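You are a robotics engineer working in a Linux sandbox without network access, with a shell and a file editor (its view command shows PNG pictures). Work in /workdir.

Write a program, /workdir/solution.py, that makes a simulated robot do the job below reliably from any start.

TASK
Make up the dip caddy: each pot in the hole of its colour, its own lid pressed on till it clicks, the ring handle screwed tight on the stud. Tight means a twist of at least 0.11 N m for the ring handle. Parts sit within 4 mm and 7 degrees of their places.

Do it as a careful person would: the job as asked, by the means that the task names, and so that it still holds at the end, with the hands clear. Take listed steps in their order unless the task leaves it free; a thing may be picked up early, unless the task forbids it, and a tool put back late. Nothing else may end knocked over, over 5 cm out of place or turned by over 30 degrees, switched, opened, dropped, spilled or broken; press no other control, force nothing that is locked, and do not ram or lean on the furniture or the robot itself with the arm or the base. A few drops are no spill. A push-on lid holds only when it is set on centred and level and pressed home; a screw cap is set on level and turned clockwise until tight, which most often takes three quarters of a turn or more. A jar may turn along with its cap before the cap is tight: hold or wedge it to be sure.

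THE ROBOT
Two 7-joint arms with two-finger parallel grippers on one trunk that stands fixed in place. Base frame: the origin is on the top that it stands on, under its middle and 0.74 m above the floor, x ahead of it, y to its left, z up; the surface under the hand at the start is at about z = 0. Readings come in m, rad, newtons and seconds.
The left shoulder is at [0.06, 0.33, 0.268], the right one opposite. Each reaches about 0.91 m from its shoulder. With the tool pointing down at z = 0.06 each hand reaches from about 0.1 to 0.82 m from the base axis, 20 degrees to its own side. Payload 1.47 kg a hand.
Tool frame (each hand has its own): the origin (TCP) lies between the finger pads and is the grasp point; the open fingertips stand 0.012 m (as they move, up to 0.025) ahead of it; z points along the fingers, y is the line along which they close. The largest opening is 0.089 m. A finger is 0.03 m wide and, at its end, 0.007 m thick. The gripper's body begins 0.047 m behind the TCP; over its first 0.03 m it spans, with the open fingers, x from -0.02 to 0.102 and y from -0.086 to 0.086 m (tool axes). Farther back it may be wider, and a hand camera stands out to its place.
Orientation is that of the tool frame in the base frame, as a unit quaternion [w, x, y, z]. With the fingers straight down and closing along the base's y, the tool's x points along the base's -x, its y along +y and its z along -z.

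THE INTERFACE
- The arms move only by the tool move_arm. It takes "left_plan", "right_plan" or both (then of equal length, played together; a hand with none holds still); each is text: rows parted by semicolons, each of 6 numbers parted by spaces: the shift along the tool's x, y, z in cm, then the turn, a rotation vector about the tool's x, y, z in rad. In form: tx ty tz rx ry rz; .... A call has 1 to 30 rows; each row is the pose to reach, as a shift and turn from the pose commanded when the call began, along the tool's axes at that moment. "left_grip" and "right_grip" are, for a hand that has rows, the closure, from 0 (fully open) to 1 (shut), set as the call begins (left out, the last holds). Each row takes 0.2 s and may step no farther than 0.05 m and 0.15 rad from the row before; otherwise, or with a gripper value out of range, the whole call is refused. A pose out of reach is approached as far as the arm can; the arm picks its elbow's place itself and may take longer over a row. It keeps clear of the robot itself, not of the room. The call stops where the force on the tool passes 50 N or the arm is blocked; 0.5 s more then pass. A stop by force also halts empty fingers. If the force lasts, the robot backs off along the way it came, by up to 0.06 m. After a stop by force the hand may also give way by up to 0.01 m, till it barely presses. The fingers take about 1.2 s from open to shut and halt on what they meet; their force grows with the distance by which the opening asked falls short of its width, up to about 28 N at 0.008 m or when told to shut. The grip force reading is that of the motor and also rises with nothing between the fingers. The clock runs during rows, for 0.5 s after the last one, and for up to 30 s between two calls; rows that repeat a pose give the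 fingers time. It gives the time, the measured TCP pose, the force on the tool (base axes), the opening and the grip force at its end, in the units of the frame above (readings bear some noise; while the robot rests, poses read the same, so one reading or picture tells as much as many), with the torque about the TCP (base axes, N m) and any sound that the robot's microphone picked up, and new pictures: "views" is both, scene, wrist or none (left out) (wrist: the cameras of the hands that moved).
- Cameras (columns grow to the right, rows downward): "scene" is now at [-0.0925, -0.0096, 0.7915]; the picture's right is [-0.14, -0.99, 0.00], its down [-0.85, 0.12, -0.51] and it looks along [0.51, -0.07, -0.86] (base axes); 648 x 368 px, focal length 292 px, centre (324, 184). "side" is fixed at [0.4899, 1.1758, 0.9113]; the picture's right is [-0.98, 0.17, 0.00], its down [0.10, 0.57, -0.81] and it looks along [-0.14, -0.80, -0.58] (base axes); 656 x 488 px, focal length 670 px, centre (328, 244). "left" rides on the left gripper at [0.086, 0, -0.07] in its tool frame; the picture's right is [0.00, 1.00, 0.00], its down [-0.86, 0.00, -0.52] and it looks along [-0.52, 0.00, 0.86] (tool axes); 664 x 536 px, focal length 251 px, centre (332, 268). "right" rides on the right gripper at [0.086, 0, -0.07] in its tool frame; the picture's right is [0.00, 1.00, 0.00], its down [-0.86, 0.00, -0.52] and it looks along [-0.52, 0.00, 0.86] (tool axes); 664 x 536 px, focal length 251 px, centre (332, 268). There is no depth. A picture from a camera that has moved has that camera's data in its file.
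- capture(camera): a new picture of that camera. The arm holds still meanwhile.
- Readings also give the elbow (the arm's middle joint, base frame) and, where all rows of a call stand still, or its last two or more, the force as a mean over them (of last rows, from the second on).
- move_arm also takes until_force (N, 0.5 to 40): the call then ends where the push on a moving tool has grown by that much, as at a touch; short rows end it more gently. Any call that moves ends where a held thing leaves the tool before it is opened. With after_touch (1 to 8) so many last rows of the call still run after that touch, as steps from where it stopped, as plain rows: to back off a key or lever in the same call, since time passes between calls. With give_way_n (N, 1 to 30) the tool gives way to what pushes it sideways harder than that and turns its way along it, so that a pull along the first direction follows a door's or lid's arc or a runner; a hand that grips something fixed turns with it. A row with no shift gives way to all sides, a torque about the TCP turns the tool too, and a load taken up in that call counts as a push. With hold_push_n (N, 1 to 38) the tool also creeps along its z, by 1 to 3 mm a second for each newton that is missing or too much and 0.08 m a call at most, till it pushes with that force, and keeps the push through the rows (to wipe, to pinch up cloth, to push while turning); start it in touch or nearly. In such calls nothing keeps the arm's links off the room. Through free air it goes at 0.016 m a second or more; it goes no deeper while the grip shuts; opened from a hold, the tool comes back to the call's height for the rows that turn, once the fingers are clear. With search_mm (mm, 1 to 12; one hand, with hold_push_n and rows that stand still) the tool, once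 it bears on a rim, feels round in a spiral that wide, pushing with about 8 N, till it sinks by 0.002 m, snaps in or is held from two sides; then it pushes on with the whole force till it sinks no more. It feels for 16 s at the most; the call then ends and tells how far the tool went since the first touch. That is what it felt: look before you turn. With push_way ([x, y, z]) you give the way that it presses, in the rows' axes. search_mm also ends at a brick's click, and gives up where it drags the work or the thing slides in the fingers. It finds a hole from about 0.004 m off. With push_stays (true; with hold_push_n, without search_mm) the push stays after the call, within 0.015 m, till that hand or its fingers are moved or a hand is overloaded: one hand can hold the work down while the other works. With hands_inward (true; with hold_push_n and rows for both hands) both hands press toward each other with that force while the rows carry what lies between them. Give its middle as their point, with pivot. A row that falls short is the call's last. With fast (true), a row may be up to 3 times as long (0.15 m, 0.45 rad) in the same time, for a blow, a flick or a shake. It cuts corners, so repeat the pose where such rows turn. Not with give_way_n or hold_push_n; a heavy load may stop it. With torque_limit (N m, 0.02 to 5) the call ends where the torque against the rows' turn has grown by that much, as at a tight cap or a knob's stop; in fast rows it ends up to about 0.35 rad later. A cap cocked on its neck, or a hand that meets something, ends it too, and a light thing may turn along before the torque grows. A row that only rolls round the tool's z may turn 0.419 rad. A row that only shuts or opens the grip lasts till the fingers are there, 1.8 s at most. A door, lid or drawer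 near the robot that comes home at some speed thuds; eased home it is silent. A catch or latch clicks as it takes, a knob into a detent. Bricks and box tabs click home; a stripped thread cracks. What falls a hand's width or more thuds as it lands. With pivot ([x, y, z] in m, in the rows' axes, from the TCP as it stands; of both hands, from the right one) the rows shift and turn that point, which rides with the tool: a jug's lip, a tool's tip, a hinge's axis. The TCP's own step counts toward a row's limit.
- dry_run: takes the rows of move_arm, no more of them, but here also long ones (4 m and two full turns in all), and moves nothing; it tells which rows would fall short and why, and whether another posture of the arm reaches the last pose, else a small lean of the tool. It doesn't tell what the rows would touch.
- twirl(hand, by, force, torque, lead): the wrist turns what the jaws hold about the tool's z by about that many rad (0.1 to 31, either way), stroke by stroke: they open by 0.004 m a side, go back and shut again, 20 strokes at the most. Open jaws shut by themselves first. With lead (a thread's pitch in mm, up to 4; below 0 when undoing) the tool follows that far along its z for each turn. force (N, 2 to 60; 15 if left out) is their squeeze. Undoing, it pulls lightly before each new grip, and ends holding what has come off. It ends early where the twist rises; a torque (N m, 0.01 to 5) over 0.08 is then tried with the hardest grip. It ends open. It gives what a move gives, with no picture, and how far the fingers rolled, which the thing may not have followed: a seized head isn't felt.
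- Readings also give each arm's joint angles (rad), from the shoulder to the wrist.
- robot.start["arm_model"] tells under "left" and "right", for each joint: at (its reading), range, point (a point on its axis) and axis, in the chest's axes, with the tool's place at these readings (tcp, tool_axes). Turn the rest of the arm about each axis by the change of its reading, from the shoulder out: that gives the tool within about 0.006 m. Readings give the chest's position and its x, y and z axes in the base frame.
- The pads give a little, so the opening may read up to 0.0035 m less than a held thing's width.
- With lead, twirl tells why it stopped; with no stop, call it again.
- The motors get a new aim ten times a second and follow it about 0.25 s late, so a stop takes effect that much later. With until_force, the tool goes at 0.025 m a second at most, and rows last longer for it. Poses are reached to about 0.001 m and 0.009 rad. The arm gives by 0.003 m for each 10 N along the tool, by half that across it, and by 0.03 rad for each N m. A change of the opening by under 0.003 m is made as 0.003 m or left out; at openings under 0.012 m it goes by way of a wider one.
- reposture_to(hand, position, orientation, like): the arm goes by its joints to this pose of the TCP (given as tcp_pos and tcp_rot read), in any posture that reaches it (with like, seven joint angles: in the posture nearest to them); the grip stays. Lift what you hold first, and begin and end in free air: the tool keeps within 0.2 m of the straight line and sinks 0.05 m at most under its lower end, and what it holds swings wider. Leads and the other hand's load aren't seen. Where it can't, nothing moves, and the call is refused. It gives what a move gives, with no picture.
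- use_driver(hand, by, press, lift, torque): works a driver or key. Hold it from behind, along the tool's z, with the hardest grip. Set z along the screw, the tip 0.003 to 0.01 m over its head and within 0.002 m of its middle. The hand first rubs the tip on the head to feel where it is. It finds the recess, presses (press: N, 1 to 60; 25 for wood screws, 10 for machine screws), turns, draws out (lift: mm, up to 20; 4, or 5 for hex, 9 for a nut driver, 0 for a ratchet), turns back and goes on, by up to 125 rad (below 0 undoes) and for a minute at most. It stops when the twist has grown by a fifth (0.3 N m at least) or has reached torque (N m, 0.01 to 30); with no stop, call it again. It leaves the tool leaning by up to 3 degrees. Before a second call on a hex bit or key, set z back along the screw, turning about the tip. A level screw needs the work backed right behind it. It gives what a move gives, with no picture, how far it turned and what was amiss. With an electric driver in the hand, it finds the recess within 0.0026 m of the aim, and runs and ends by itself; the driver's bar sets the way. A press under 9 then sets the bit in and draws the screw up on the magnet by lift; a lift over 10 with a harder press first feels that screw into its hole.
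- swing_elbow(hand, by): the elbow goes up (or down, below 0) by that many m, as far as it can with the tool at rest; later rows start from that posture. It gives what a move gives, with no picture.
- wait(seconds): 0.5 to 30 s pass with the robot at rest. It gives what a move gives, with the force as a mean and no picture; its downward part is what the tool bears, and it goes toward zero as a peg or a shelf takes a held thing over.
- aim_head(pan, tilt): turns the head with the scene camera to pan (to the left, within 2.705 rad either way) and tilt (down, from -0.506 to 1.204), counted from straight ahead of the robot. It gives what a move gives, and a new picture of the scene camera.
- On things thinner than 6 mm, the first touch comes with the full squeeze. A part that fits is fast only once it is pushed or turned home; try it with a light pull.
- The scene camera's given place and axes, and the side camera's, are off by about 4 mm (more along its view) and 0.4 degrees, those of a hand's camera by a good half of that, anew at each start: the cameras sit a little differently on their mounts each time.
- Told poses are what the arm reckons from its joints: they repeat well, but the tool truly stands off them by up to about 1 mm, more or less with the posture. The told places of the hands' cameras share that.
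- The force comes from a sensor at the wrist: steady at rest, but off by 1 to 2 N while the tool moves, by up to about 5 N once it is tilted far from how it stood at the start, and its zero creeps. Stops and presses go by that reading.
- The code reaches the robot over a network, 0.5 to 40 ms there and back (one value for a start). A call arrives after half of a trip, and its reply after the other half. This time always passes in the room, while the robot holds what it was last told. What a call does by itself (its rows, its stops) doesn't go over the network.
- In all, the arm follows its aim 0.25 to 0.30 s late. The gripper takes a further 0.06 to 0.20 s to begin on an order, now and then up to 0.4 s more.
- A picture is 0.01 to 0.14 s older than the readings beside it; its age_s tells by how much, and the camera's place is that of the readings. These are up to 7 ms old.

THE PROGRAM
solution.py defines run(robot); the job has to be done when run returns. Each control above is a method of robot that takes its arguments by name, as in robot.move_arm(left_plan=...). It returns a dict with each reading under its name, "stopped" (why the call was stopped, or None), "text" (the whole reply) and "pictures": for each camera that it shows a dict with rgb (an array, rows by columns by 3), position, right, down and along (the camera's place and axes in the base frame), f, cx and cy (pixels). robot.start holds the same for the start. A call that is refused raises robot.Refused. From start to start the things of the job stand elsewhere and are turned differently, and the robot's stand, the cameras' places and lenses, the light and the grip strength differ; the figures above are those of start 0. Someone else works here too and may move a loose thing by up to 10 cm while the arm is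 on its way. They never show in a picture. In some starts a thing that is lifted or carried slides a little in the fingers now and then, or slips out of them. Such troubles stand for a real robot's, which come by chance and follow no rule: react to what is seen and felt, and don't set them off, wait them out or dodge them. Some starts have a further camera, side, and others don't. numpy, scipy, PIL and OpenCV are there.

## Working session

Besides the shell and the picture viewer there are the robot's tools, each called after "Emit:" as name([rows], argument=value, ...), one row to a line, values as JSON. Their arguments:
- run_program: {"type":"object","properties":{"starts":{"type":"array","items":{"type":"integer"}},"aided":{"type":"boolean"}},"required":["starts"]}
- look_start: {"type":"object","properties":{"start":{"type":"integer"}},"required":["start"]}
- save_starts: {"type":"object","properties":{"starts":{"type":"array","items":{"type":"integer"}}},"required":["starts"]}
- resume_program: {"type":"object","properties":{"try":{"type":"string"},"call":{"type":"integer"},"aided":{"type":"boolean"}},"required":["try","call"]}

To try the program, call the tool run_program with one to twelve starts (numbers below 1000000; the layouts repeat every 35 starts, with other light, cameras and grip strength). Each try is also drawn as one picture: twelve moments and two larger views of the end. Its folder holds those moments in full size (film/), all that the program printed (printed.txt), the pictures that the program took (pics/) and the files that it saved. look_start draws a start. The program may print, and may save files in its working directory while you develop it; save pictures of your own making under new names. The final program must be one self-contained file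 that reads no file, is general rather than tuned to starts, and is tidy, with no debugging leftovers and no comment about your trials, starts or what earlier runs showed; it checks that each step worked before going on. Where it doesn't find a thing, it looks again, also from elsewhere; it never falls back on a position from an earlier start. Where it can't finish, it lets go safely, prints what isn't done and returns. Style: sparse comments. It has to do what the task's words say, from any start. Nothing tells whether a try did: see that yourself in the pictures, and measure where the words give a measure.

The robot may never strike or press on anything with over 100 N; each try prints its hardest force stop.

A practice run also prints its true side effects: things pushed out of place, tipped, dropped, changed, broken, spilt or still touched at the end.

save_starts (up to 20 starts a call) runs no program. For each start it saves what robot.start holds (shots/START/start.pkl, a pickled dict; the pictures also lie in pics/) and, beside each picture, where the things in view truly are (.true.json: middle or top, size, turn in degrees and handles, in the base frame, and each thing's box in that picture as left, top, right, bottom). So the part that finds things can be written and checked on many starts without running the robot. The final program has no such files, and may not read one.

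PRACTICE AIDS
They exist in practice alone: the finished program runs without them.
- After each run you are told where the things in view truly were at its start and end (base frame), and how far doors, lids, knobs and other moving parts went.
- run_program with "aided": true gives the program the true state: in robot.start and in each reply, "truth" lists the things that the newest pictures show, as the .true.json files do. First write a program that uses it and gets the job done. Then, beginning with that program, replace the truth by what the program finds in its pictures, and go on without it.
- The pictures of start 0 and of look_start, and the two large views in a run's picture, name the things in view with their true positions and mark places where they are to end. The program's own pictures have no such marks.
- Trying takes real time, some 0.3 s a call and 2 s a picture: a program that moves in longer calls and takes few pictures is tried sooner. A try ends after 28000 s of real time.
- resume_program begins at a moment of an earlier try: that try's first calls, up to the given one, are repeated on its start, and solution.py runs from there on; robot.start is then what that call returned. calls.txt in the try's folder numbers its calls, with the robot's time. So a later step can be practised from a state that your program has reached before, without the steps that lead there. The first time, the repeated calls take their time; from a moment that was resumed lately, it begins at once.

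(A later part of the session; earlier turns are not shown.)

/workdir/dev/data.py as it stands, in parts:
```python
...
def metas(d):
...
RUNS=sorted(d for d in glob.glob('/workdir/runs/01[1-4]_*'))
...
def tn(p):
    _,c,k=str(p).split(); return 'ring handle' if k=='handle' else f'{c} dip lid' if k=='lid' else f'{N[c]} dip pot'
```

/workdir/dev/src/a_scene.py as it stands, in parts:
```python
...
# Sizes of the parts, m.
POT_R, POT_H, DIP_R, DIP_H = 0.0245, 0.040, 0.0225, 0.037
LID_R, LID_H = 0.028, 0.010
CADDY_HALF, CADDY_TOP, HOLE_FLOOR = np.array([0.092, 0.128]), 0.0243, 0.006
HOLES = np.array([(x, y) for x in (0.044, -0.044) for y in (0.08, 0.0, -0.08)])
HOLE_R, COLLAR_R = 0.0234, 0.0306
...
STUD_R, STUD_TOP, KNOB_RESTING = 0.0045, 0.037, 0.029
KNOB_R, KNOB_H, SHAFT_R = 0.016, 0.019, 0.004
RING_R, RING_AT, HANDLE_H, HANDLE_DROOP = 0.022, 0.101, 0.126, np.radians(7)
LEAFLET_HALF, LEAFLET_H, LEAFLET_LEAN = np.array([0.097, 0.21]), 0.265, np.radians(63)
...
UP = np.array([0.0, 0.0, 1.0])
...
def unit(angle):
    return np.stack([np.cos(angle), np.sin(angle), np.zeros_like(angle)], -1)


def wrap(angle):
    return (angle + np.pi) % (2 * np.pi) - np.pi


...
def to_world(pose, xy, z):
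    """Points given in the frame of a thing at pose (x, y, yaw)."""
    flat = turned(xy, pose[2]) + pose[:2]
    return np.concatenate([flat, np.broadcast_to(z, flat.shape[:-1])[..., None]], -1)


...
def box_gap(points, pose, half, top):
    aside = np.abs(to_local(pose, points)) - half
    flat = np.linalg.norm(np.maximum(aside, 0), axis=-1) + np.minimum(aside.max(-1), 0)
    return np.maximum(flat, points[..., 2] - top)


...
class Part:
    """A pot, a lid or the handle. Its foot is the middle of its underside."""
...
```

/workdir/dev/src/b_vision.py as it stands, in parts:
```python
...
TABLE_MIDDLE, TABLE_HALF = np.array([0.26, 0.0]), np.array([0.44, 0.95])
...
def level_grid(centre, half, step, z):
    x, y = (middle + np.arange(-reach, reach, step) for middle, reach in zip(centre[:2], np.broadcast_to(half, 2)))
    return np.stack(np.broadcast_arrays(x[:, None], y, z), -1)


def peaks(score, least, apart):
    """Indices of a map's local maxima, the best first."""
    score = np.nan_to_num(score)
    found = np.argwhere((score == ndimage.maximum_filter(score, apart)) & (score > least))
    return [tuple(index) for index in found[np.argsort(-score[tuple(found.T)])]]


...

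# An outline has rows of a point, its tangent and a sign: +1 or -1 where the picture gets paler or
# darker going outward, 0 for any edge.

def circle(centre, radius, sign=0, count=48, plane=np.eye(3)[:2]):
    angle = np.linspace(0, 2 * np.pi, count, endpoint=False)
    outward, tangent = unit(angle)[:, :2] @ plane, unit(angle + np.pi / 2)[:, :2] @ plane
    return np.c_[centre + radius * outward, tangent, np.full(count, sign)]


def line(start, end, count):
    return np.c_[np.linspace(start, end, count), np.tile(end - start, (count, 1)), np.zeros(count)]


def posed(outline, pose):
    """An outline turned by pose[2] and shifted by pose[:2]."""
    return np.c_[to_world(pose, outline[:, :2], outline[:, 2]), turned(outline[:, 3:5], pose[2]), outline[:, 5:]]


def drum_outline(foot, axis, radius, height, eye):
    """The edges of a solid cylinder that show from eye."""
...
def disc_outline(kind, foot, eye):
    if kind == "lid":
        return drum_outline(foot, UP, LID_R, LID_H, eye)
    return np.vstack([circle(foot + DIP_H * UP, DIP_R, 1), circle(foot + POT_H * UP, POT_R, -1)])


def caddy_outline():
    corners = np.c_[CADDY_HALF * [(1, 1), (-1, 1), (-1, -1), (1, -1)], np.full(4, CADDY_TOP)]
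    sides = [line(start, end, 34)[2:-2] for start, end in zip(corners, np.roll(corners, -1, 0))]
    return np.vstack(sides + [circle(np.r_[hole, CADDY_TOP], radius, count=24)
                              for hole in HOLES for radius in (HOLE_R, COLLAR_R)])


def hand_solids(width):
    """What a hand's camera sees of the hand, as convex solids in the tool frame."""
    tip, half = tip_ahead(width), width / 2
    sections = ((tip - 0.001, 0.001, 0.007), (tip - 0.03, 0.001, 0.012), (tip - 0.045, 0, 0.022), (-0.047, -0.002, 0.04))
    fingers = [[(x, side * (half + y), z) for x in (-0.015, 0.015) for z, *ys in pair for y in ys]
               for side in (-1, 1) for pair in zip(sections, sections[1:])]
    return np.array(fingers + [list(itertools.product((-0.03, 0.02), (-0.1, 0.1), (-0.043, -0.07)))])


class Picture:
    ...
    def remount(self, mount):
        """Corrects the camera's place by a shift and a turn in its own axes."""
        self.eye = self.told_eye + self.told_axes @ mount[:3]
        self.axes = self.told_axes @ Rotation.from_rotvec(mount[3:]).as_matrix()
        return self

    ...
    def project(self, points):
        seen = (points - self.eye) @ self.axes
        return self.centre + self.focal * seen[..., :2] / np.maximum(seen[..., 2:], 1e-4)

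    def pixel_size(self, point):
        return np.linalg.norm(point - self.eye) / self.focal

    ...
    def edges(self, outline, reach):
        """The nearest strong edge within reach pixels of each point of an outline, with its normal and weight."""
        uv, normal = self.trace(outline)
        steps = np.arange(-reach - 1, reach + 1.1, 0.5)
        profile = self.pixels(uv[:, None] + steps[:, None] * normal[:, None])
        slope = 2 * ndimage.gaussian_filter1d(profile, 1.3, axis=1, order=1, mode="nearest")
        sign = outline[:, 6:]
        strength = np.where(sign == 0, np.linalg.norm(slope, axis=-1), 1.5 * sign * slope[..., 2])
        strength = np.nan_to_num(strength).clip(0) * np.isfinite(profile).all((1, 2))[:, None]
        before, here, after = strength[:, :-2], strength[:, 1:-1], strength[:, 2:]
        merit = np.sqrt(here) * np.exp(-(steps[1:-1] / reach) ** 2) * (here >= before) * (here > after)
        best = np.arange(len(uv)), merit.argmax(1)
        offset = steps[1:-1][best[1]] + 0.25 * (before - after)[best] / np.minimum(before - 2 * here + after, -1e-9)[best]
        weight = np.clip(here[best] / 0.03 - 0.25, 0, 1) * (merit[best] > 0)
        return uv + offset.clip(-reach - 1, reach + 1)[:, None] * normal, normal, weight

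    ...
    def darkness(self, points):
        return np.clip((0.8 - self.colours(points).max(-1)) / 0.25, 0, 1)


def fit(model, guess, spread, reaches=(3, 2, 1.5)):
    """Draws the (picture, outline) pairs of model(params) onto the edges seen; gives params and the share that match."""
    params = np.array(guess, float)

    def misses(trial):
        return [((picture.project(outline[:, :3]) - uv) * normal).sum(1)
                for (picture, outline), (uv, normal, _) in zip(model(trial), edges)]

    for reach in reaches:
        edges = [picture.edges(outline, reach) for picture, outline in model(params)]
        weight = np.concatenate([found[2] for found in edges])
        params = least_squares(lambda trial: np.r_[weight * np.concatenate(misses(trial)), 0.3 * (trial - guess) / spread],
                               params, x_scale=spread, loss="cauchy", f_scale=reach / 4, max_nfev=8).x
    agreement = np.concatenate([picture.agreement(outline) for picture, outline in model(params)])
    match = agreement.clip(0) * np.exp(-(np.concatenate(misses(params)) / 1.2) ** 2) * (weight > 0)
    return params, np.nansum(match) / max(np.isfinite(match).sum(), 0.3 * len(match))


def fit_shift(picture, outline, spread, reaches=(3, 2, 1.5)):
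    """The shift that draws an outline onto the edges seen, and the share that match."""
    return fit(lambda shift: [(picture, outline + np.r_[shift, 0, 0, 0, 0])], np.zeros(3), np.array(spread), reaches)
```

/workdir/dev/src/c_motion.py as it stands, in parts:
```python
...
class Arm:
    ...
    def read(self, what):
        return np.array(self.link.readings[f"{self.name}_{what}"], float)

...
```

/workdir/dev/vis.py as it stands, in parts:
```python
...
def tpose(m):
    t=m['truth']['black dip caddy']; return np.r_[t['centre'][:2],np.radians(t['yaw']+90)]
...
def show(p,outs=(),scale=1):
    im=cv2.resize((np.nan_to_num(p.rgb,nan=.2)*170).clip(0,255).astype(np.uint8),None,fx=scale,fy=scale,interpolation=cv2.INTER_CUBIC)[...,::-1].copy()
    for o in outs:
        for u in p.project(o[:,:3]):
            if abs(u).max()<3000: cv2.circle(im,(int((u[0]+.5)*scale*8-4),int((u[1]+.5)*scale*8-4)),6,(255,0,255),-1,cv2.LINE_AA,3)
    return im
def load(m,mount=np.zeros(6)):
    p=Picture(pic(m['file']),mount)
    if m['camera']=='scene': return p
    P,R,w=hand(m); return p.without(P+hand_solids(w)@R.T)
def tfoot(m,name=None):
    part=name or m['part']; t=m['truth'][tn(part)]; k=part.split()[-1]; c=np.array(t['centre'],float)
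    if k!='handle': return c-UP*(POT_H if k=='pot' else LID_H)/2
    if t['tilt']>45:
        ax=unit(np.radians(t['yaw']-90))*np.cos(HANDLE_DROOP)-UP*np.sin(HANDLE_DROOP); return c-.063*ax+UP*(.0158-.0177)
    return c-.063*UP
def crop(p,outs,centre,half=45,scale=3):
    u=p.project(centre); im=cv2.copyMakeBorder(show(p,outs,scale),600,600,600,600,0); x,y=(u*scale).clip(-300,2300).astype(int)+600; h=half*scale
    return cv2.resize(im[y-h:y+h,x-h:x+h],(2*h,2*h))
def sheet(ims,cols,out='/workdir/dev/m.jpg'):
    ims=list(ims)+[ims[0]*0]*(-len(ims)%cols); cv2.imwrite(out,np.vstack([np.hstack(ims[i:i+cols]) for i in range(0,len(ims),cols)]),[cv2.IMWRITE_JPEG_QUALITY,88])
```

View /workdir/dev/m.jpg

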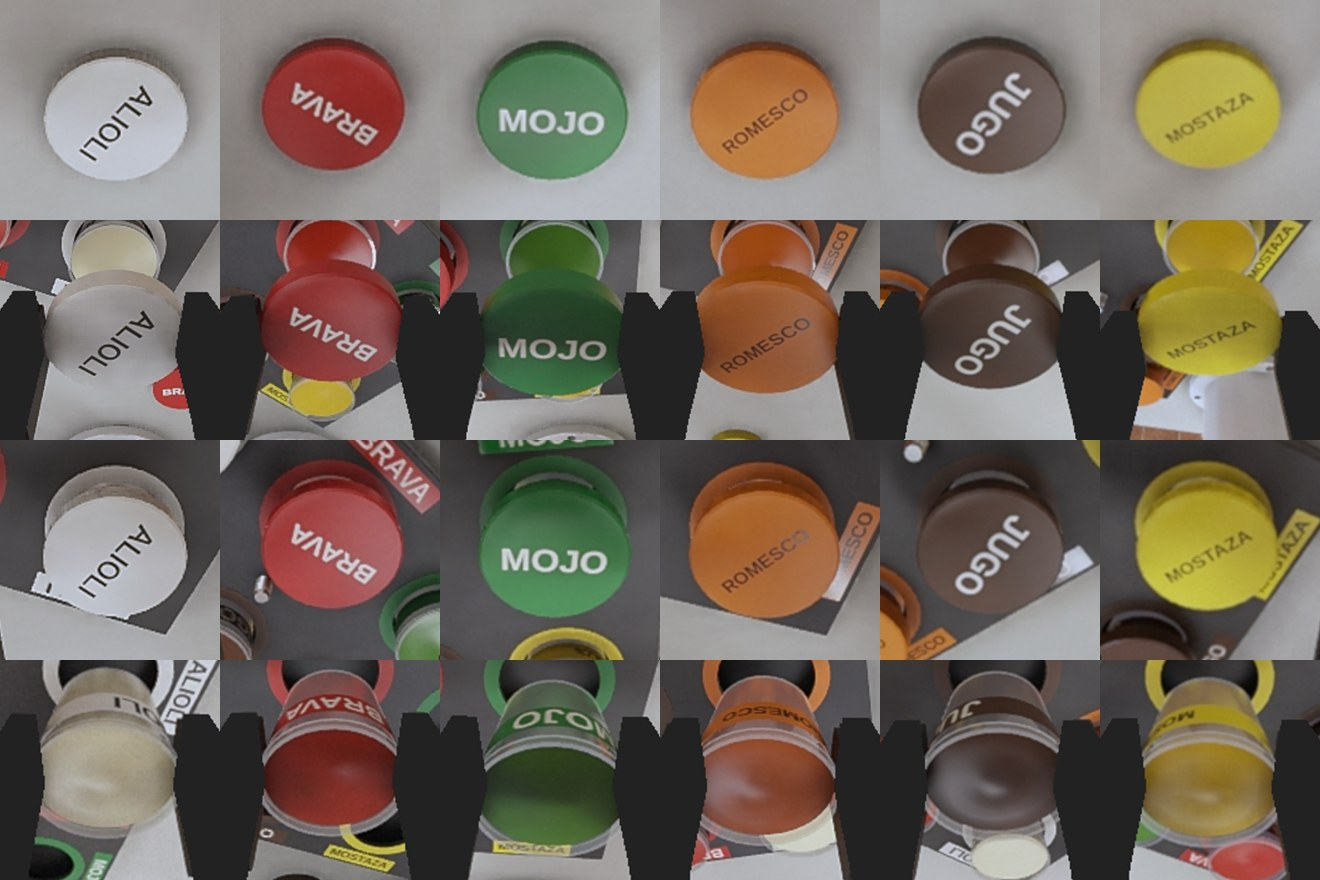

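```bash
cd /workdir && cat > /tmp/c.py <<'E'
exec(open('/workdir/dev/vis.py').read())
ims=[]
def handle_outline(foot, yaw, lying, eye):
    axis = Part("handle", yaw=yaw, lying=lying).axis
    across = unit(yaw + np.pi / 2) if lying else unit(yaw)
    aside = np.cross(axis, eye - foot); aside *= SHAFT_R / np.linalg.norm(aside)
    shaft = [line(foot + 0.03 * axis + s * aside, foot + 0.072 * axis + s * aside, 12) for s in (-1, 1)]
    ring = [circle(foot + RING_AT * axis, RING_R + d, count=24, plane=np.array([axis, across])) for d in (-.003,.003)]
    return np.vstack([drum_outline(foot, axis, KNOB_R, KNOB_H, eye), *shaft, *ring])
for d in RUNS[15:21]:
    M=[m for m in metas(d) if m['part'].endswith('handle') and m['tag']!='survey']
    print([(m['tag'],m['held'],m['truth']['ring handle']['tilt']) for m in M])
    if len(ims)>=15: continue
    for m in M[-5:]:
        p=load(m); f=tfoot(m); t=m['truth']['ring handle']; ly=t['tilt']>45
        yaw=np.radians(t['yaw']-90*ly); o=handle_outline(f,yaw,ly,p.eye); c=f+.04*Part('handle',yaw=yaw,lying=ly).axis
        ims.append(cv2.resize(crop(p,[o],c,half=int(min(95,.085/p.pixel_size(c))),scale=2),(270,270),interpolation=cv2.INTER_AREA))
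print(t)
sheet(ims,5)
E
python3 /tmp/c.py
```

```text
[('grab', False, 97), ('set_on_table', True, 0), ('grab', False, 0), ('mount_handle', True, 1), ('aim', True, 0)]
[('grab', False, 97), ('set_on_table', True, 1), ('grab', False, 0), ('mount_handle', True, 1), ('aim', True, 0)]
[('grab', False, 97), ('set_on_table', True, 0), ('grab', False, 0), ('mount_handle', True, 0), ('aim', True, 1)]
[('grab', False, 97), ('set_on_table', True, 1), ('grab', False, 0), ('mount_handle', True, 1), ('aim', True, 1)]
[('grab', False, 97), ('set_on_table', True, 0), ('grab', False, 0), ('mount_handle', True, 1), ('aim', True, 0)]
[('grab', False, 97), ('set_on_table', True, 0), ('grab', False, 0), ('mount_handle', True, 0), ('aim', True, 1)]
{'name': 'ring handle', 'centre': [0.29, -0.249, 0.14], 'size': [0.05, 0.032, 0.126], 'yaw': -90.0, 'tilt': 1, 'foot_top_z': [0.077, 0.203]}
```

View /workdir/dev/m.jpg

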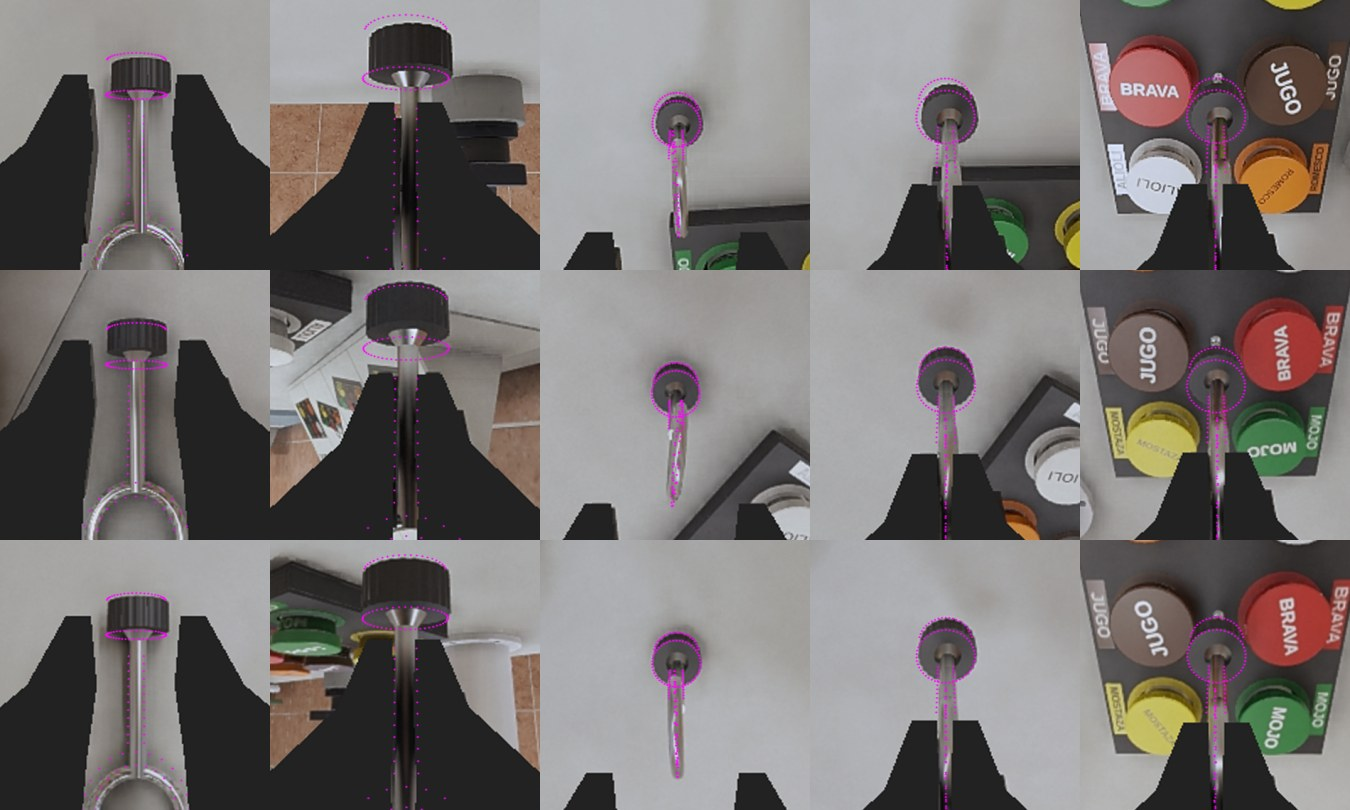

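```bash
cd /workdir && python3 - <<'E'
s=open('dev/src/b_vision.py').read()
s=s.replace('''# An outline has rows of a point, its tangent and a sign: +1 or -1 where the picture gets paler or
# darker going outward, 0 for any edge.

def circle(centre, radius, sign=0, count=48, plane=np.eye(3)[:2]):''','''# An outline has rows of a point, its tangent, and 1 where only the edge of a dip counts, else 0.

def circle(centre, radius, count=48, plane=np.eye(3)[:2], dip=0):''').replace("np.full(count, sign)]","np.full(count, dip)]")
s=s.replace('''        sign = outline[:, 6:]
        strength = np.where(sign == 0, np.linalg.norm(slope, axis=-1), 1.5 * sign * slope[..., 2])
''','''        strength = np.where(outline[:, 6:], slope @ (-1, -1, 2), np.linalg.norm(slope, axis=-1))
''')
s=s.replace("    return np.vstack([circle(foot + DIP_H * UP, DIP_R, 1), circle(foot + POT_H * UP, POT_R, -1)])","    return circle(foot + DIP_H * UP, DIP_R, dip=1)")
s+='''

def mean_of(maps):
    maps = np.array(maps)
    return np.nansum(maps, 0) / np.maximum(np.isfinite(maps).sum(0), 1), np.isfinite(maps).any(0)


def fit_caddy(pictures, guess, spread=(0.01, 0.01, 0.05), reaches=(6, 4, 2.5, 1.5)):
    outline = caddy_outline()
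    return fit(lambda pose: [(picture, posed(outline, pose)) for picture in pictures], guess, np.array(spread), reaches)


def seek_caddy(pictures):
    """The dark slab that best shows the caddy's outline: its pose, and the share of the outline that matches."""
    grid = level_grid(TABLE_MIDDLE, TABLE_HALF, 0.005, CADDY_TOP)
    dark, seen = mean_of([picture.darkness(grid) for picture in pictures])
    yaws, around = np.radians(np.arange(-90, 90, 4)), level_grid((0, 0), 0.1925, 0.005, 0) + 0.0025
    scores = []
    for yaw in yaws:
        gap = box_gap(around - UP, np.array([0, 0, yaw]), CADDY_HALF, 0)
        slab, margin = gap < 0, (gap > 0.008) & (gap < 0.035)
        scores.append(cv2.filter2D((dark - 0.4) * seen, -1, slab / slab.sum() - margin / margin.sum()))
    fits = [fit_caddy(pictures, np.r_[grid[i, j, :2], yaws[k]]) for k, i, j in peaks(np.array(scores), 0.2, 9)[:4]]
    return max(fits, key=lambda found: found[1], default=(None, 0))
'''
open('dev/src/b_vision.py','w').write(s)
E
cat > /tmp/c.py <<'E'
exec(open('/workdir/dev/vis.py').read())
import time,pickle
out={}
for d in RUNS:
    M=metas(d); S=[m for m in M if m['tag']=='survey'][:9]; t0=time.time()
    pose,sup=seek_caddy([load(m) for m in S]); t=tpose(S[-1]); e=pose-t; e[2]=wrap(2*e[2])/2
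    s=f"{os.path.basename(d)[:14]} seek {np.round(e*1000,1)} {sup:.2f} {time.time()-t0:.1f}s"
    for cam in ('left','right'):
        C=[load(m) for m in M if m['tag']=='calibrate' and m['camera']==cam]
        if not C: continue
        o=caddy_outline()
        par,sup=fit(lambda q:[(p.remount(q[3:]),posed(o,q[:3])) for p in C],np.r_[pose,np.zeros(6)],np.r_[.01,.01,.05,[.002]*3,[.006]*3],(7,4,2.5,1.5,1.5))
        e=par[:3]-t; e[2]=wrap(2*e[2])/2; out[d,cam]=par[3:]
        s+=f" | {len(C)} {np.round(e*1000,1)} {sup:.2f}"
    print(s)
pickle.dump(out,open('/workdir/dev/mounts.pkl','wb')); print((np.array(list(out.values()))*1000).std(0),(np.array(list(out.values()))*1000).mean(0))
E
python3 /tmp/c.py
```

```text
011_start0 seek [1.4 3.2 0.8] 0.36 1.2s | 3 [-0.7  0.7 60.1] 0.89 | 3 [-0.2 -0.   4.1] 0.89
012_start17 seek [1.3 1.1 0.9] 0.48 1.1s | 3 [ 0.9 -0.2 -8.3] 0.85 | 3 [  0.7  -0.4 -27.4] 0.84
012_start3 seek [10.1  0.9 -3.6] 0.26 1.1s | 3 [ 8.1  1.9 -0.9] 0.28 | 3 [  8.    0.8 -47.3] 0.27
012_start4 seek [-0.   1.   1.5] 0.51 1.1s | 3 [  0.6   0.7 224.1] 0.84 | 3 [0.5 0.6 6.2] 0.88
012_start9 seek [ 4.6 -3.2 -5.6] 0.39 1.1s | 3 [ 0.5 -0.5 -5.8] 0.88 | 3 [  6.2  -1.7 -16.4] 0.26
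013_start12 seek [ 3.7  3.  20.6] 0.28 1.1s | 3 [ 4.000e-01 -1.000e-01  1.568e+02] 0.88 | 3 [ 0.4  0.1 -9.8] 0.89
013_start13 seek [ 1.2 -1.4  4.7] 0.41 1.1s | 3 [ 0.3 -0.3  4.4] 0.88 | 3 [ 0.  -0.9  0.4] 0.89
013_start19 seek [-2.1  0.8 -3.2] 0.47 1.1s | 2 [-0.7  0.9 -4. ] 0.85 | 3 [ 0.3  0.5 -3.7] 0.81
013_start20 seek [-0.6  1.9 -3.5] 0.54 1.1s | 3 [ 0.2  0.2 -2.8] 0.89 | 3 [0.  0.2 0.6] 0.89
013_start23 seek [ 1.2  7.6 -4.2] 0.33 1.1s | 3 [1.4 5.2 4.4] 0.42 | 3 [0.4 7.3 3.3] 0.27
013_start24 seek [-1.2  0.2 -1.4] 0.45 1.2s | 3 [-0.6  0.3 32.5] 0.90 | 3 [-0.2  0.2 -1.3] 0.88
013_start26 seek [ 4.7 -3.7  9.1] 0.36 1.2s | 3 [ 0.9 -0.3  6.5] 0.89 | 3 [ 5.2 -3.9  9.1] 0.46
013_start28 seek [-1.3  0.3  0.6] 0.45 1.2s | 3 [-0.1  0.4  6.6] 0.88 | 3 [-0.4  0.8  6.8] 0.85
013_start32 seek [-2.6  0.2 -6.4] 0.48 1.2s | 3 [ 0.7 -0.5 -1.4] 0.87 | 3 [ -0.2  -0.6 -13.9] 0.87
013_start38 seek [ 0.9 -3.1 -0.6] 0.37 1.3s | 3 [ 0.6  0.2 -2.7] 0.88 | 3 [  0.5   0.  -11. ] 0.90
014_start1 seek [-2.7 -1.5  7.9] 0.42 1.2s | 3 [0.2 0.6 4.4] 0.89 | 3 [ -0.    0.6 -55.8] 0.90
014_start30 seek [1.1 0.7 6.1] 0.59 1.2s | 3 [-0.4  0.1 99.5] 0.87 | 3 [-0.9  0.1 -7.6] 0.90
014_start33 seek [ 0.4 -1.4 -2.7] 0.36 1.3s | 3 [ -1.   -0.1 -55.2] 0.89 | 3 [-0.  -0.2 -3.2] 0.88
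014_start34 seek [-1.5  3.3 -8.7] 0.42 1.2s | 3 [-8.000e-01  1.000e-01  4.392e+02] 0.84 | 3 [  0.7   0.8 -12.2] 0.89
014_start48 seek [1.1 1.1 8.8] 0.42 1.2s | 3 [ 0.  -0.3  4.6] 0.88 | 3 [0.6 1.  0.5] 0.86
014_start54 seek [ 0.7 -0.6 -1.3] 0.56 1.1s | 3 [-0.   0.2  1.1] 0.86 | 3 [-0.1  0.3 -7.7] 0.83
014_start55 seek [ 0.6  0.6 -1.8] 0.49 1.2s | 3 [ 0.1  1.  -5.9] 0.85 | 3 [  0.4  -1.3 158.4] 0.88
014_start73 seek [  3.7  -1.  -14.7] 0.29 1.2s | 3 [ 9.000e-01  1.000e-01 -1.291e+02] 0.89 | 3 [  0.7   0.7 -28.4] 0.88
[ 3.83898462  1.51527887  2.94326609  3.30422842 44.02062186 72.73109626] [ -0.24264226  -0.23887012  -0.11854083  -1.87279805   9.15445725
 -14.76495561]
```

```bash
cd /workdir && python3 - <<'E'
s=open('dev/src/b_vision.py').read()
a=s.index('# An outline has rows'); b=s.index('def hand_solids')
s=s[:a]+'''# An outline has rows of a point, its tangent, and the change of colour from its left to its right.
ANY, PALER, GREYER = np.zeros(3), np.full(3, 0.58), np.array([-1, -1, 2])


def circle(centre, radius, change=ANY, count=48, plane=np.eye(3)[:2]):
    angle = np.linspace(0, 2 * np.pi, count, endpoint=False)
    outward, tangent = unit(angle)[:, :2] @ plane, unit(angle + np.pi / 2)[:, :2] @ plane
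    return np.c_[centre + radius * outward, tangent, np.tile(change, (count, 1))]


def line(start, end, count, change=ANY):
    return np.c_[np.linspace(start, end, count), np.tile(np.r_[end - start, change], (count, 1))]


def rod_outline(start, end, radius, eye, count):
    aside = np.cross(end - start, eye - start)
    aside *= radius / np.linalg.norm(aside)
    return np.vstack([line(start + side * aside, end + side * aside, count) for side in (-1, 1)])


def drum_outline(foot, axis, radius, height, eye):
    """The rims of a solid cylinder as far as they show from eye."""
    sight = eye - foot - axis * ((eye - foot) @ axis)
    plane = np.array([sight, np.cross(axis, sight)]) / np.linalg.norm(sight)
    facing = circle(0, 1)[:, 0] * np.linalg.norm(sight) > 1.3 * radius
    return np.vstack([circle(foot + along * axis, radius, plane=plane)[facing | (side * ((eye - foot) @ axis - along) > 0)]
                      for along, side in ((0, -1), (height, 1))])


def disc_outline(kind, foot, eye):
    if kind == "lid":
        return drum_outline(foot, UP, LID_R, LID_H, eye)
    return circle(foot + POT_H * UP, DIP_R, GREYER)


def caddy_outline(pose, eye):
    corners = to_world(pose, CADDY_HALF * [(1, 1), (-1, 1), (-1, -1), (1, -1)], 0)
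    sides = []
    for start, end in zip(corners, np.roll(corners, -1, 0)):
        top = UP * CADDY_TOP * (np.cross(end - start, eye - start)[2] > 0)
        sides.append(line(start + top, end + top, 34, PALER)[2:-2])
    return np.vstack(sides + [circle(hole, radius, change, 24) for hole in to_world(pose, HOLES, CADDY_TOP)
                              for radius, change in ((HOLE_R, PALER), (COLLAR_R, -PALER))])


'''+s[b:]
s=s.replace("np.where(outline[:, 6:], slope @ (-1, -1, 2), np.linalg.norm(slope, axis=-1))","np.where(change.any(-1), (slope * change).sum(-1), np.linalg.norm(slope, axis=-1))").replace("        strength = np.where(change","        change = outline[:, None, 6:]\n        strength = np.where(change")
a=s.index('def fit(model'); b=s.index('def mean_of')
s=s[:a]+'''def fit(model, guess, spread, reaches=(3, 2, 1.5)):
    """Draws the (picture, outline) pairs of model(params) onto the edges seen; gives params and the share that match."""
    params = np.array(guess, float)

    def misses(trial):
        return ((np.vstack([picture.project(outline[:, :3]) for picture, outline in model(trial)]) - uv) * normal).sum(1)

    for reach in reaches:
        uv, normal, weight = map(np.concatenate, zip(*(picture.edges(outline, reach) for picture, outline in model(params))))
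        miss, step = misses(params), np.zeros(len(params))
        slopes = np.array([misses(params + 1e-3 * change) - miss for change in np.diag(spread)]) / 1e-3
        for _ in range(6):
            pull = slopes * weight / (1 + ((miss + step @ slopes) / (reach / 4)) ** 2)
            step = -np.linalg.solve(pull @ slopes.T + np.eye(len(params)), pull @ miss + (params - guess) / spread)
        params += step * spread
    agreement = np.concatenate([picture.agreement(outline) for picture, outline in model(params)])
    match = agreement.clip(0) * np.exp(-((miss + step @ slopes) / 1.2) ** 2) * (weight > 0)
    return params, np.nansum(match) / max(np.isfinite(match).sum(), 0.3 * len(match))


def fit_shift(picture, outline, spread, reaches=(3, 2, 1.5)):
    """The shift that draws an outline onto the edges seen, and the share that match."""
    return fit(lambda shift: [(picture, outline + np.r_[shift, np.zeros(6)])], np.zeros(3), np.array(spread), reaches)


'''+s[b:]
s=s.replace('''    outline = caddy_outline()
    return fit(lambda pose: [(picture, posed(outline, pose)) for picture in pictures], guess, np.array(spread), reaches)''','''    return fit(lambda pose: [(picture, caddy_outline(pose, picture.eye)) for picture in pictures],
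               guess, np.array(spread), reaches)''')
open('dev/src/b_vision.py','w').write(s)
E
cat > /tmp/c.py <<'E'
exec(open('/workdir/dev/vis.py').read())
import time,pickle
np.set_printoptions(suppress=True)
out={}
for d in RUNS:
    M=metas(d); S=[m for m in M if m['tag']=='survey'][:9]; t0=time.time()
    pose,sup=seek_caddy([load(m) for m in S]); t=tpose(S[-1]); e=pose-t; e[2]=wrap(2*e[2])/2
    s=f"{os.path.basename(d)[:14]} seek {np.round(e*1000,1)} {sup:.2f} {time.time()-t0:.1f}s"
    for cam in ('left','right'):
        C=[load(m) for m in M if m['tag']=='calibrate' and m['camera']==cam]
        C+=[p for p in (load(m) for m in S if m['camera']==cam) if p.pixel_size(np.r_[pose[:2],0])<.0022]
        par,sup=fit(lambda q:[(p.remount(q[3:]),caddy_outline(q[:3],p.eye)) for p in C],np.r_[pose,np.zeros(6)],np.r_[.01,.01,.05,[.002]*3,[.005]*3],(12,7,4,2.5,1.5,1.5))
        e=par[:3]-t; e[2]=wrap(2*e[2])/2; out[d,cam]=par[3:]
        s+=f" | {len(C)} {np.round(e*1000,1)} {sup:.2f}"
    print(s)
pickle.dump(out,open('/workdir/dev/mounts.pkl','wb')); print((np.array(list(out.values()))*1000).std(0),(np.array(list(out.values()))*1000).mean(0))
E
python3 /tmp/c.py
```

```text
011_start0 seek [ 1.2  2.6 -1.5] 0.32 1.5s | 4 [-0.6  0.7 -0.6] 0.87 | 5 [-0.1 -0.  -0.7] 0.87
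012_start17 seek [1.4 1.3 1.7] 0.48 1.5s | 6 [ 0.9 -0.2 -4.4] 0.79 | 4 [-0.  -0.  -5.3] 0.80
012_start3 seek [ 2.8 -0.3 -3.4] 0.48 1.4s | 4 [ 0.5  1.  -2.1] 0.84 | 5 [ 0.3  0.3 -6.8] 0.84
012_start4 seek [-0.1  0.9 -1.6] 0.52 1.4s | 4 [0.6 0.6 4. ] 0.81 | 5 [0.6 0.6 2.3] 0.88
012_start9 seek [ 5.  -3.7 -5.4] 0.39 1.5s | 4 [  0.6  -0.5 -12.7] 0.84 | 5 [-0.4  0.8 -3.7] 0.88
013_start12 seek [ 3.3  2.9 15.8] 0.20 1.5s | 4 [ 0.4 -0.1 -3.3] 0.85 | 5 [0.4 0.1 0.4] 0.87
013_start13 seek [ 1.3 -1.4  3.8] 0.41 1.5s | 5 [ 0.3 -0.3  1. ] 0.87 | 5 [-0.  -0.9  1.9] 0.88
013_start19 seek [-2.2  0.6 -2.6] 0.47 1.6s | 3 [-0.7  0.9 -2.9] 0.82 | 5 [ 0.2  0.6 -5.7] 0.78
013_start20 seek [-0.5  1.8 -3.2] 0.50 1.5s | 4 [0.2 0.2 0.2] 0.88 | 5 [-0.   0.2  0.2] 0.87
013_start23 seek [0.9 7.3 3.1] 0.29 1.6s | 4 [ 0.6 -0.1  4.7] 0.88 | 5 [ 0.5 -0.1  3.1] 0.86
013_start24 seek [-1.2  0.1 -2.1] 0.44 1.5s | 4 [-0.7  0.2 -1.1] 0.87 | 6 [-0.2  0.2  0.4] 0.85
013_start26 seek [ 4.8 -4.   8.5] 0.34 1.5s | 4 [ 1.  -0.4  7.7] 0.87 | 5 [ 1.4 -0.3  6.6] 0.84
013_start28 seek [-1.2  0.8 -2. ] 0.41 1.5s | 5 [-0.1  0.4  0.5] 0.88 | 4 [-0.5  0.8  1.3] 0.82
013_start32 seek [-2.5 -0.1 -6.6] 0.47 1.6s | 4 [ 0.7 -0.5 -9.4] 0.85 | 5 [-0.2 -0.7 -9.2] 0.84
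013_start38 seek [ 1.7  2.2 -4.9] 0.36 1.6s | 4 [ 0.6  0.2 -5. ] 0.87 | 5 [ 0.5  0.  -4.8] 0.88
014_start1 seek [-1.9 -0.9  1.8] 0.36 1.5s | 4 [0.3 0.6 6.1] 0.88 | 5 [-0.1  0.7  9.3] 0.89
014_start30 seek [1.1 0.5 5.1] 0.61 1.5s | 4 [-0.4  0.2  2.5] 0.85 | 5 [-0.9  0.1  1.2] 0.88
014_start33 seek [-0.1 -1.5 -8.2] 0.31 1.6s | 4 [-0.7 -0.2 -2.3] 0.86 | 6 [-0.1 -0.3  0.4] 0.83
014_start34 seek [-1.6  3.4 -9.9] 0.39 1.5s | 5 [ -0.8   0.6 -10.3] 0.84 | 4 [  0.8   0.8 -10.2] 0.89
014_start48 seek [1.1 1.2 8.6] 0.39 1.5s | 5 [ 0.  -0.3  0.3] 0.86 | 5 [0.6 1.  2.1] 0.85
014_start54 seek [ 0.7 -0.5 -1.1] 0.57 1.4s | 4 [-0.   0.2 -4.1] 0.83 | 5 [-0.   0.3 -6.3] 0.79
014_start55 seek [ 0.5  0.5 -2.6] 0.50 1.5s | 4 [0.1 1.1 5.8] 0.85 | 5 [ 0.1 -1.4 -1.2] 0.84
014_start73 seek [ 0.1 -1.1 -3.4] 0.48 1.4s | 4 [ 0.8  0.2 -6.3] 0.87 | 5 [ 0.8  0.7 -6.5] 0.84
[1.56867395 1.44098373 2.99983439 2.86911151 3.03326726 3.10946913] [ 0.44419791 -0.40811014 -0.2271432  -1.52823999  0.15659345  0.92807855]
```

```bash
cd /workdir && cat >> dev/vis.py <<'E'
import pickle,time
np.set_printoptions(suppress=True,linewidth=160)
MOUNTS=pickle.load(open('/workdir/dev/mounts.pkl','rb'))
def cal(m): return load(m,MOUNTS.get((m['file'].split('/pics')[0],m['camera']),np.zeros(6)))
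E
cat > /tmp/c.py <<'E'
exec(open('/workdir/dev/vis.py').read())
import collections
R=collections.defaultdict(list)
for d in RUNS[5:]:
  for m in metas(d):
    if m['tag']!='grab': continue
    p=cal(m); k=m['part'].split()[-1]; f=tfoot(m); t=m['truth'][tn(m['part'])]
    if k=='pot': mod=lambda q:[(p,circle(f+np.r_[q[:2],POT_H],q[2],GREYER))]; g=[0,0,.0225,0]
    elif k=='lid': mod=lambda q:[(p,drum_outline(f+np.r_[q[:2],0],UP,q[2],q[3],p.eye)[:60])]; g=[0,0,.028,.01]
    else:
        ly=t['tilt']>45; ax=Part('handle',yaw=np.radians(t['yaw']-90),lying=ly).axis; k+=str(ly)
        mod=lambda q:[(p,drum_outline(f+np.r_[q[:2],0],ax,q[2],q[3],p.eye)[:(40 if ly else 60)])]; g=[0,0,.016,.018]
    try: q,s=fit(mod,np.array(g),np.array([.003,.003,.002,.002]),(5,3,2,1.5))
    except Exception as e: continue
    v=(f-p.eye)[:2]; v/=np.linalg.norm(v)
    R[k].append([q[:2]@v*1e3,(v[0]*q[1]-v[1]*q[0])*1e3,q[2]*1e3,q[3]*1e3,s])
    if k in('pot','lid'): R[m['part']].append(R[k][-1])
for k,v in R.items(): v=np.array(v); print(k,len(v),np.median(v,0).round(2),(1.48*np.median(abs(v-np.median(v,0)),0)).round(2),v[:,4].min().round(2))
E
python3 /tmp/c.py
```

```text
pot 204 [-1.47  0.03 21.85  0.    0.76] [0.62 0.46 0.27 0.   0.06] 0.34
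the white pot 21 [-1.29 -0.05 22.43  0.    0.47] [0.64 0.55 0.11 0.   0.1 ] 0.34
the red pot 18 [-1.7  -0.16 21.84  0.    0.76] [0.78 0.43 0.07 0.   0.04] 0.61
the green pot 18 [-1.68 -0.11 21.77  0.    0.75] [0.41 0.43 0.1  0.   0.03] 0.66
the orange pot 93 [-1.38  0.08 21.86  0.    0.78] [0.68 0.44 0.31 0.   0.08] 0.62
the brown pot 35 [-1.28  0.06 21.73  0.    0.75] [0.62 0.3  0.17 0.   0.05] 0.61
the yellow pot 19 [-1.6  -0.21 21.92  0.    0.76] [0.56 0.41 0.21 0.   0.04] 0.61
lid 117 [-0.54  0.04 27.63  8.86  0.88] [0.54 0.56 0.08 0.17 0.05] 0.14
the white lid 19 [-0.54 -0.1  27.64  9.24  0.8 ] [0.57 0.68 0.13 0.4  0.04] 0.69
the red lid 21 [-0.29  0.22 27.64  8.86  0.88] [0.8  0.37 0.07 0.2  0.03] 0.14
the green lid 21 [-0.58 -0.02 27.61  8.83  0.88] [0.36 0.74 0.09 0.12 0.03] 0.83
the orange lid 16 [-0.57 -0.16 27.67  8.86  0.91] [0.32 0.56 0.03 0.14 0.02] 0.83
the brown lid 21 [-0.54  0.15 27.58  8.83  0.85] [0.51 0.46 0.09 0.17 0.08] 0.74
the yellow lid 19 [-0.55  0.02 27.61  8.86  0.89] [0.66 0.35 0.03 0.1  0.02] 0.75
handleTrue 23 [ 0.84 -0.12 15.83 16.88  0.65] [0.45 0.52 0.36 1.23 0.08] 0.56
handleFalse 16 [-0.53 -0.13 15.71 16.17  0.76] [0.55 0.6  0.06 0.07 0.01] 0.72
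```

```bash
cd /workdir && sed -i 's/POT_R, POT_H, DIP_R, DIP_H = 0.0245, 0.040, 0.0225, 0.037/POT_R, POT_H, DIP_R, DIP_H = 0.0245, 0.040, 0.0223, 0.038/; s/KNOB_R, KNOB_H, SHAFT_R = 0.016, 0.019, 0.004/KNOB_R, KNOB_H, SHAFT_R = 0.0158, 0.0163, 0.0032/; s/^LID_R, LID_H = 0.028, 0.010/LID_R, LID_H, LID_EDGE = 0.0277, 0.010, 0.0086/' dev/src/a_scene.py && sed -i 's/drum_outline(foot, UP, LID_R, LID_H, eye)/drum_outline(foot, UP, LID_R, LID_EDGE, eye)/; s/circle(foot + POT_H \* UP, DIP_R, GREYER)/circle(foot + DIP_H * UP, DIP_R, GREYER)/' dev/src/b_vision.py && cat > /tmp/c.py <<'E'
exec(open('/workdir/dev/vis.py').read())
def leaflet_outline(pose):
    low=np.array([(-LEAFLET_HALF[0],s*LEAFLET_HALF[1]) for s in (1,-1)]); high=low+(LEAFLET_H/np.tan(LEAFLET_LEAN),0)
    c=np.vstack([to_world(pose,low,0),to_world(pose,high[::-1],LEAFLET_H)])
    return np.vstack([line(a,b,20) for a,b in zip(c,np.roll(c,-1,0))])
ims=[]
for d in RUNS[15:21:2]:
    S=[m for m in metas(d) if m['tag']=='survey'][:9]
    t=S[-1]['truth']['leaflet']; pose=np.r_[t['centre'][:2],np.radians(t['yaw']+90)]
    S=sorted(S,key=lambda m:-np.isfinite(cal(m).agreement(leaflet_outline(pose))).sum())
    for m in S[:2]:
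        p=cal(m); ims.append(cv2.resize(show(p,[leaflet_outline(pose)])[:368],(664,368)))
sheet(ims,2)
E
python3 /tmp/c.py
```

```text
(no output)
```

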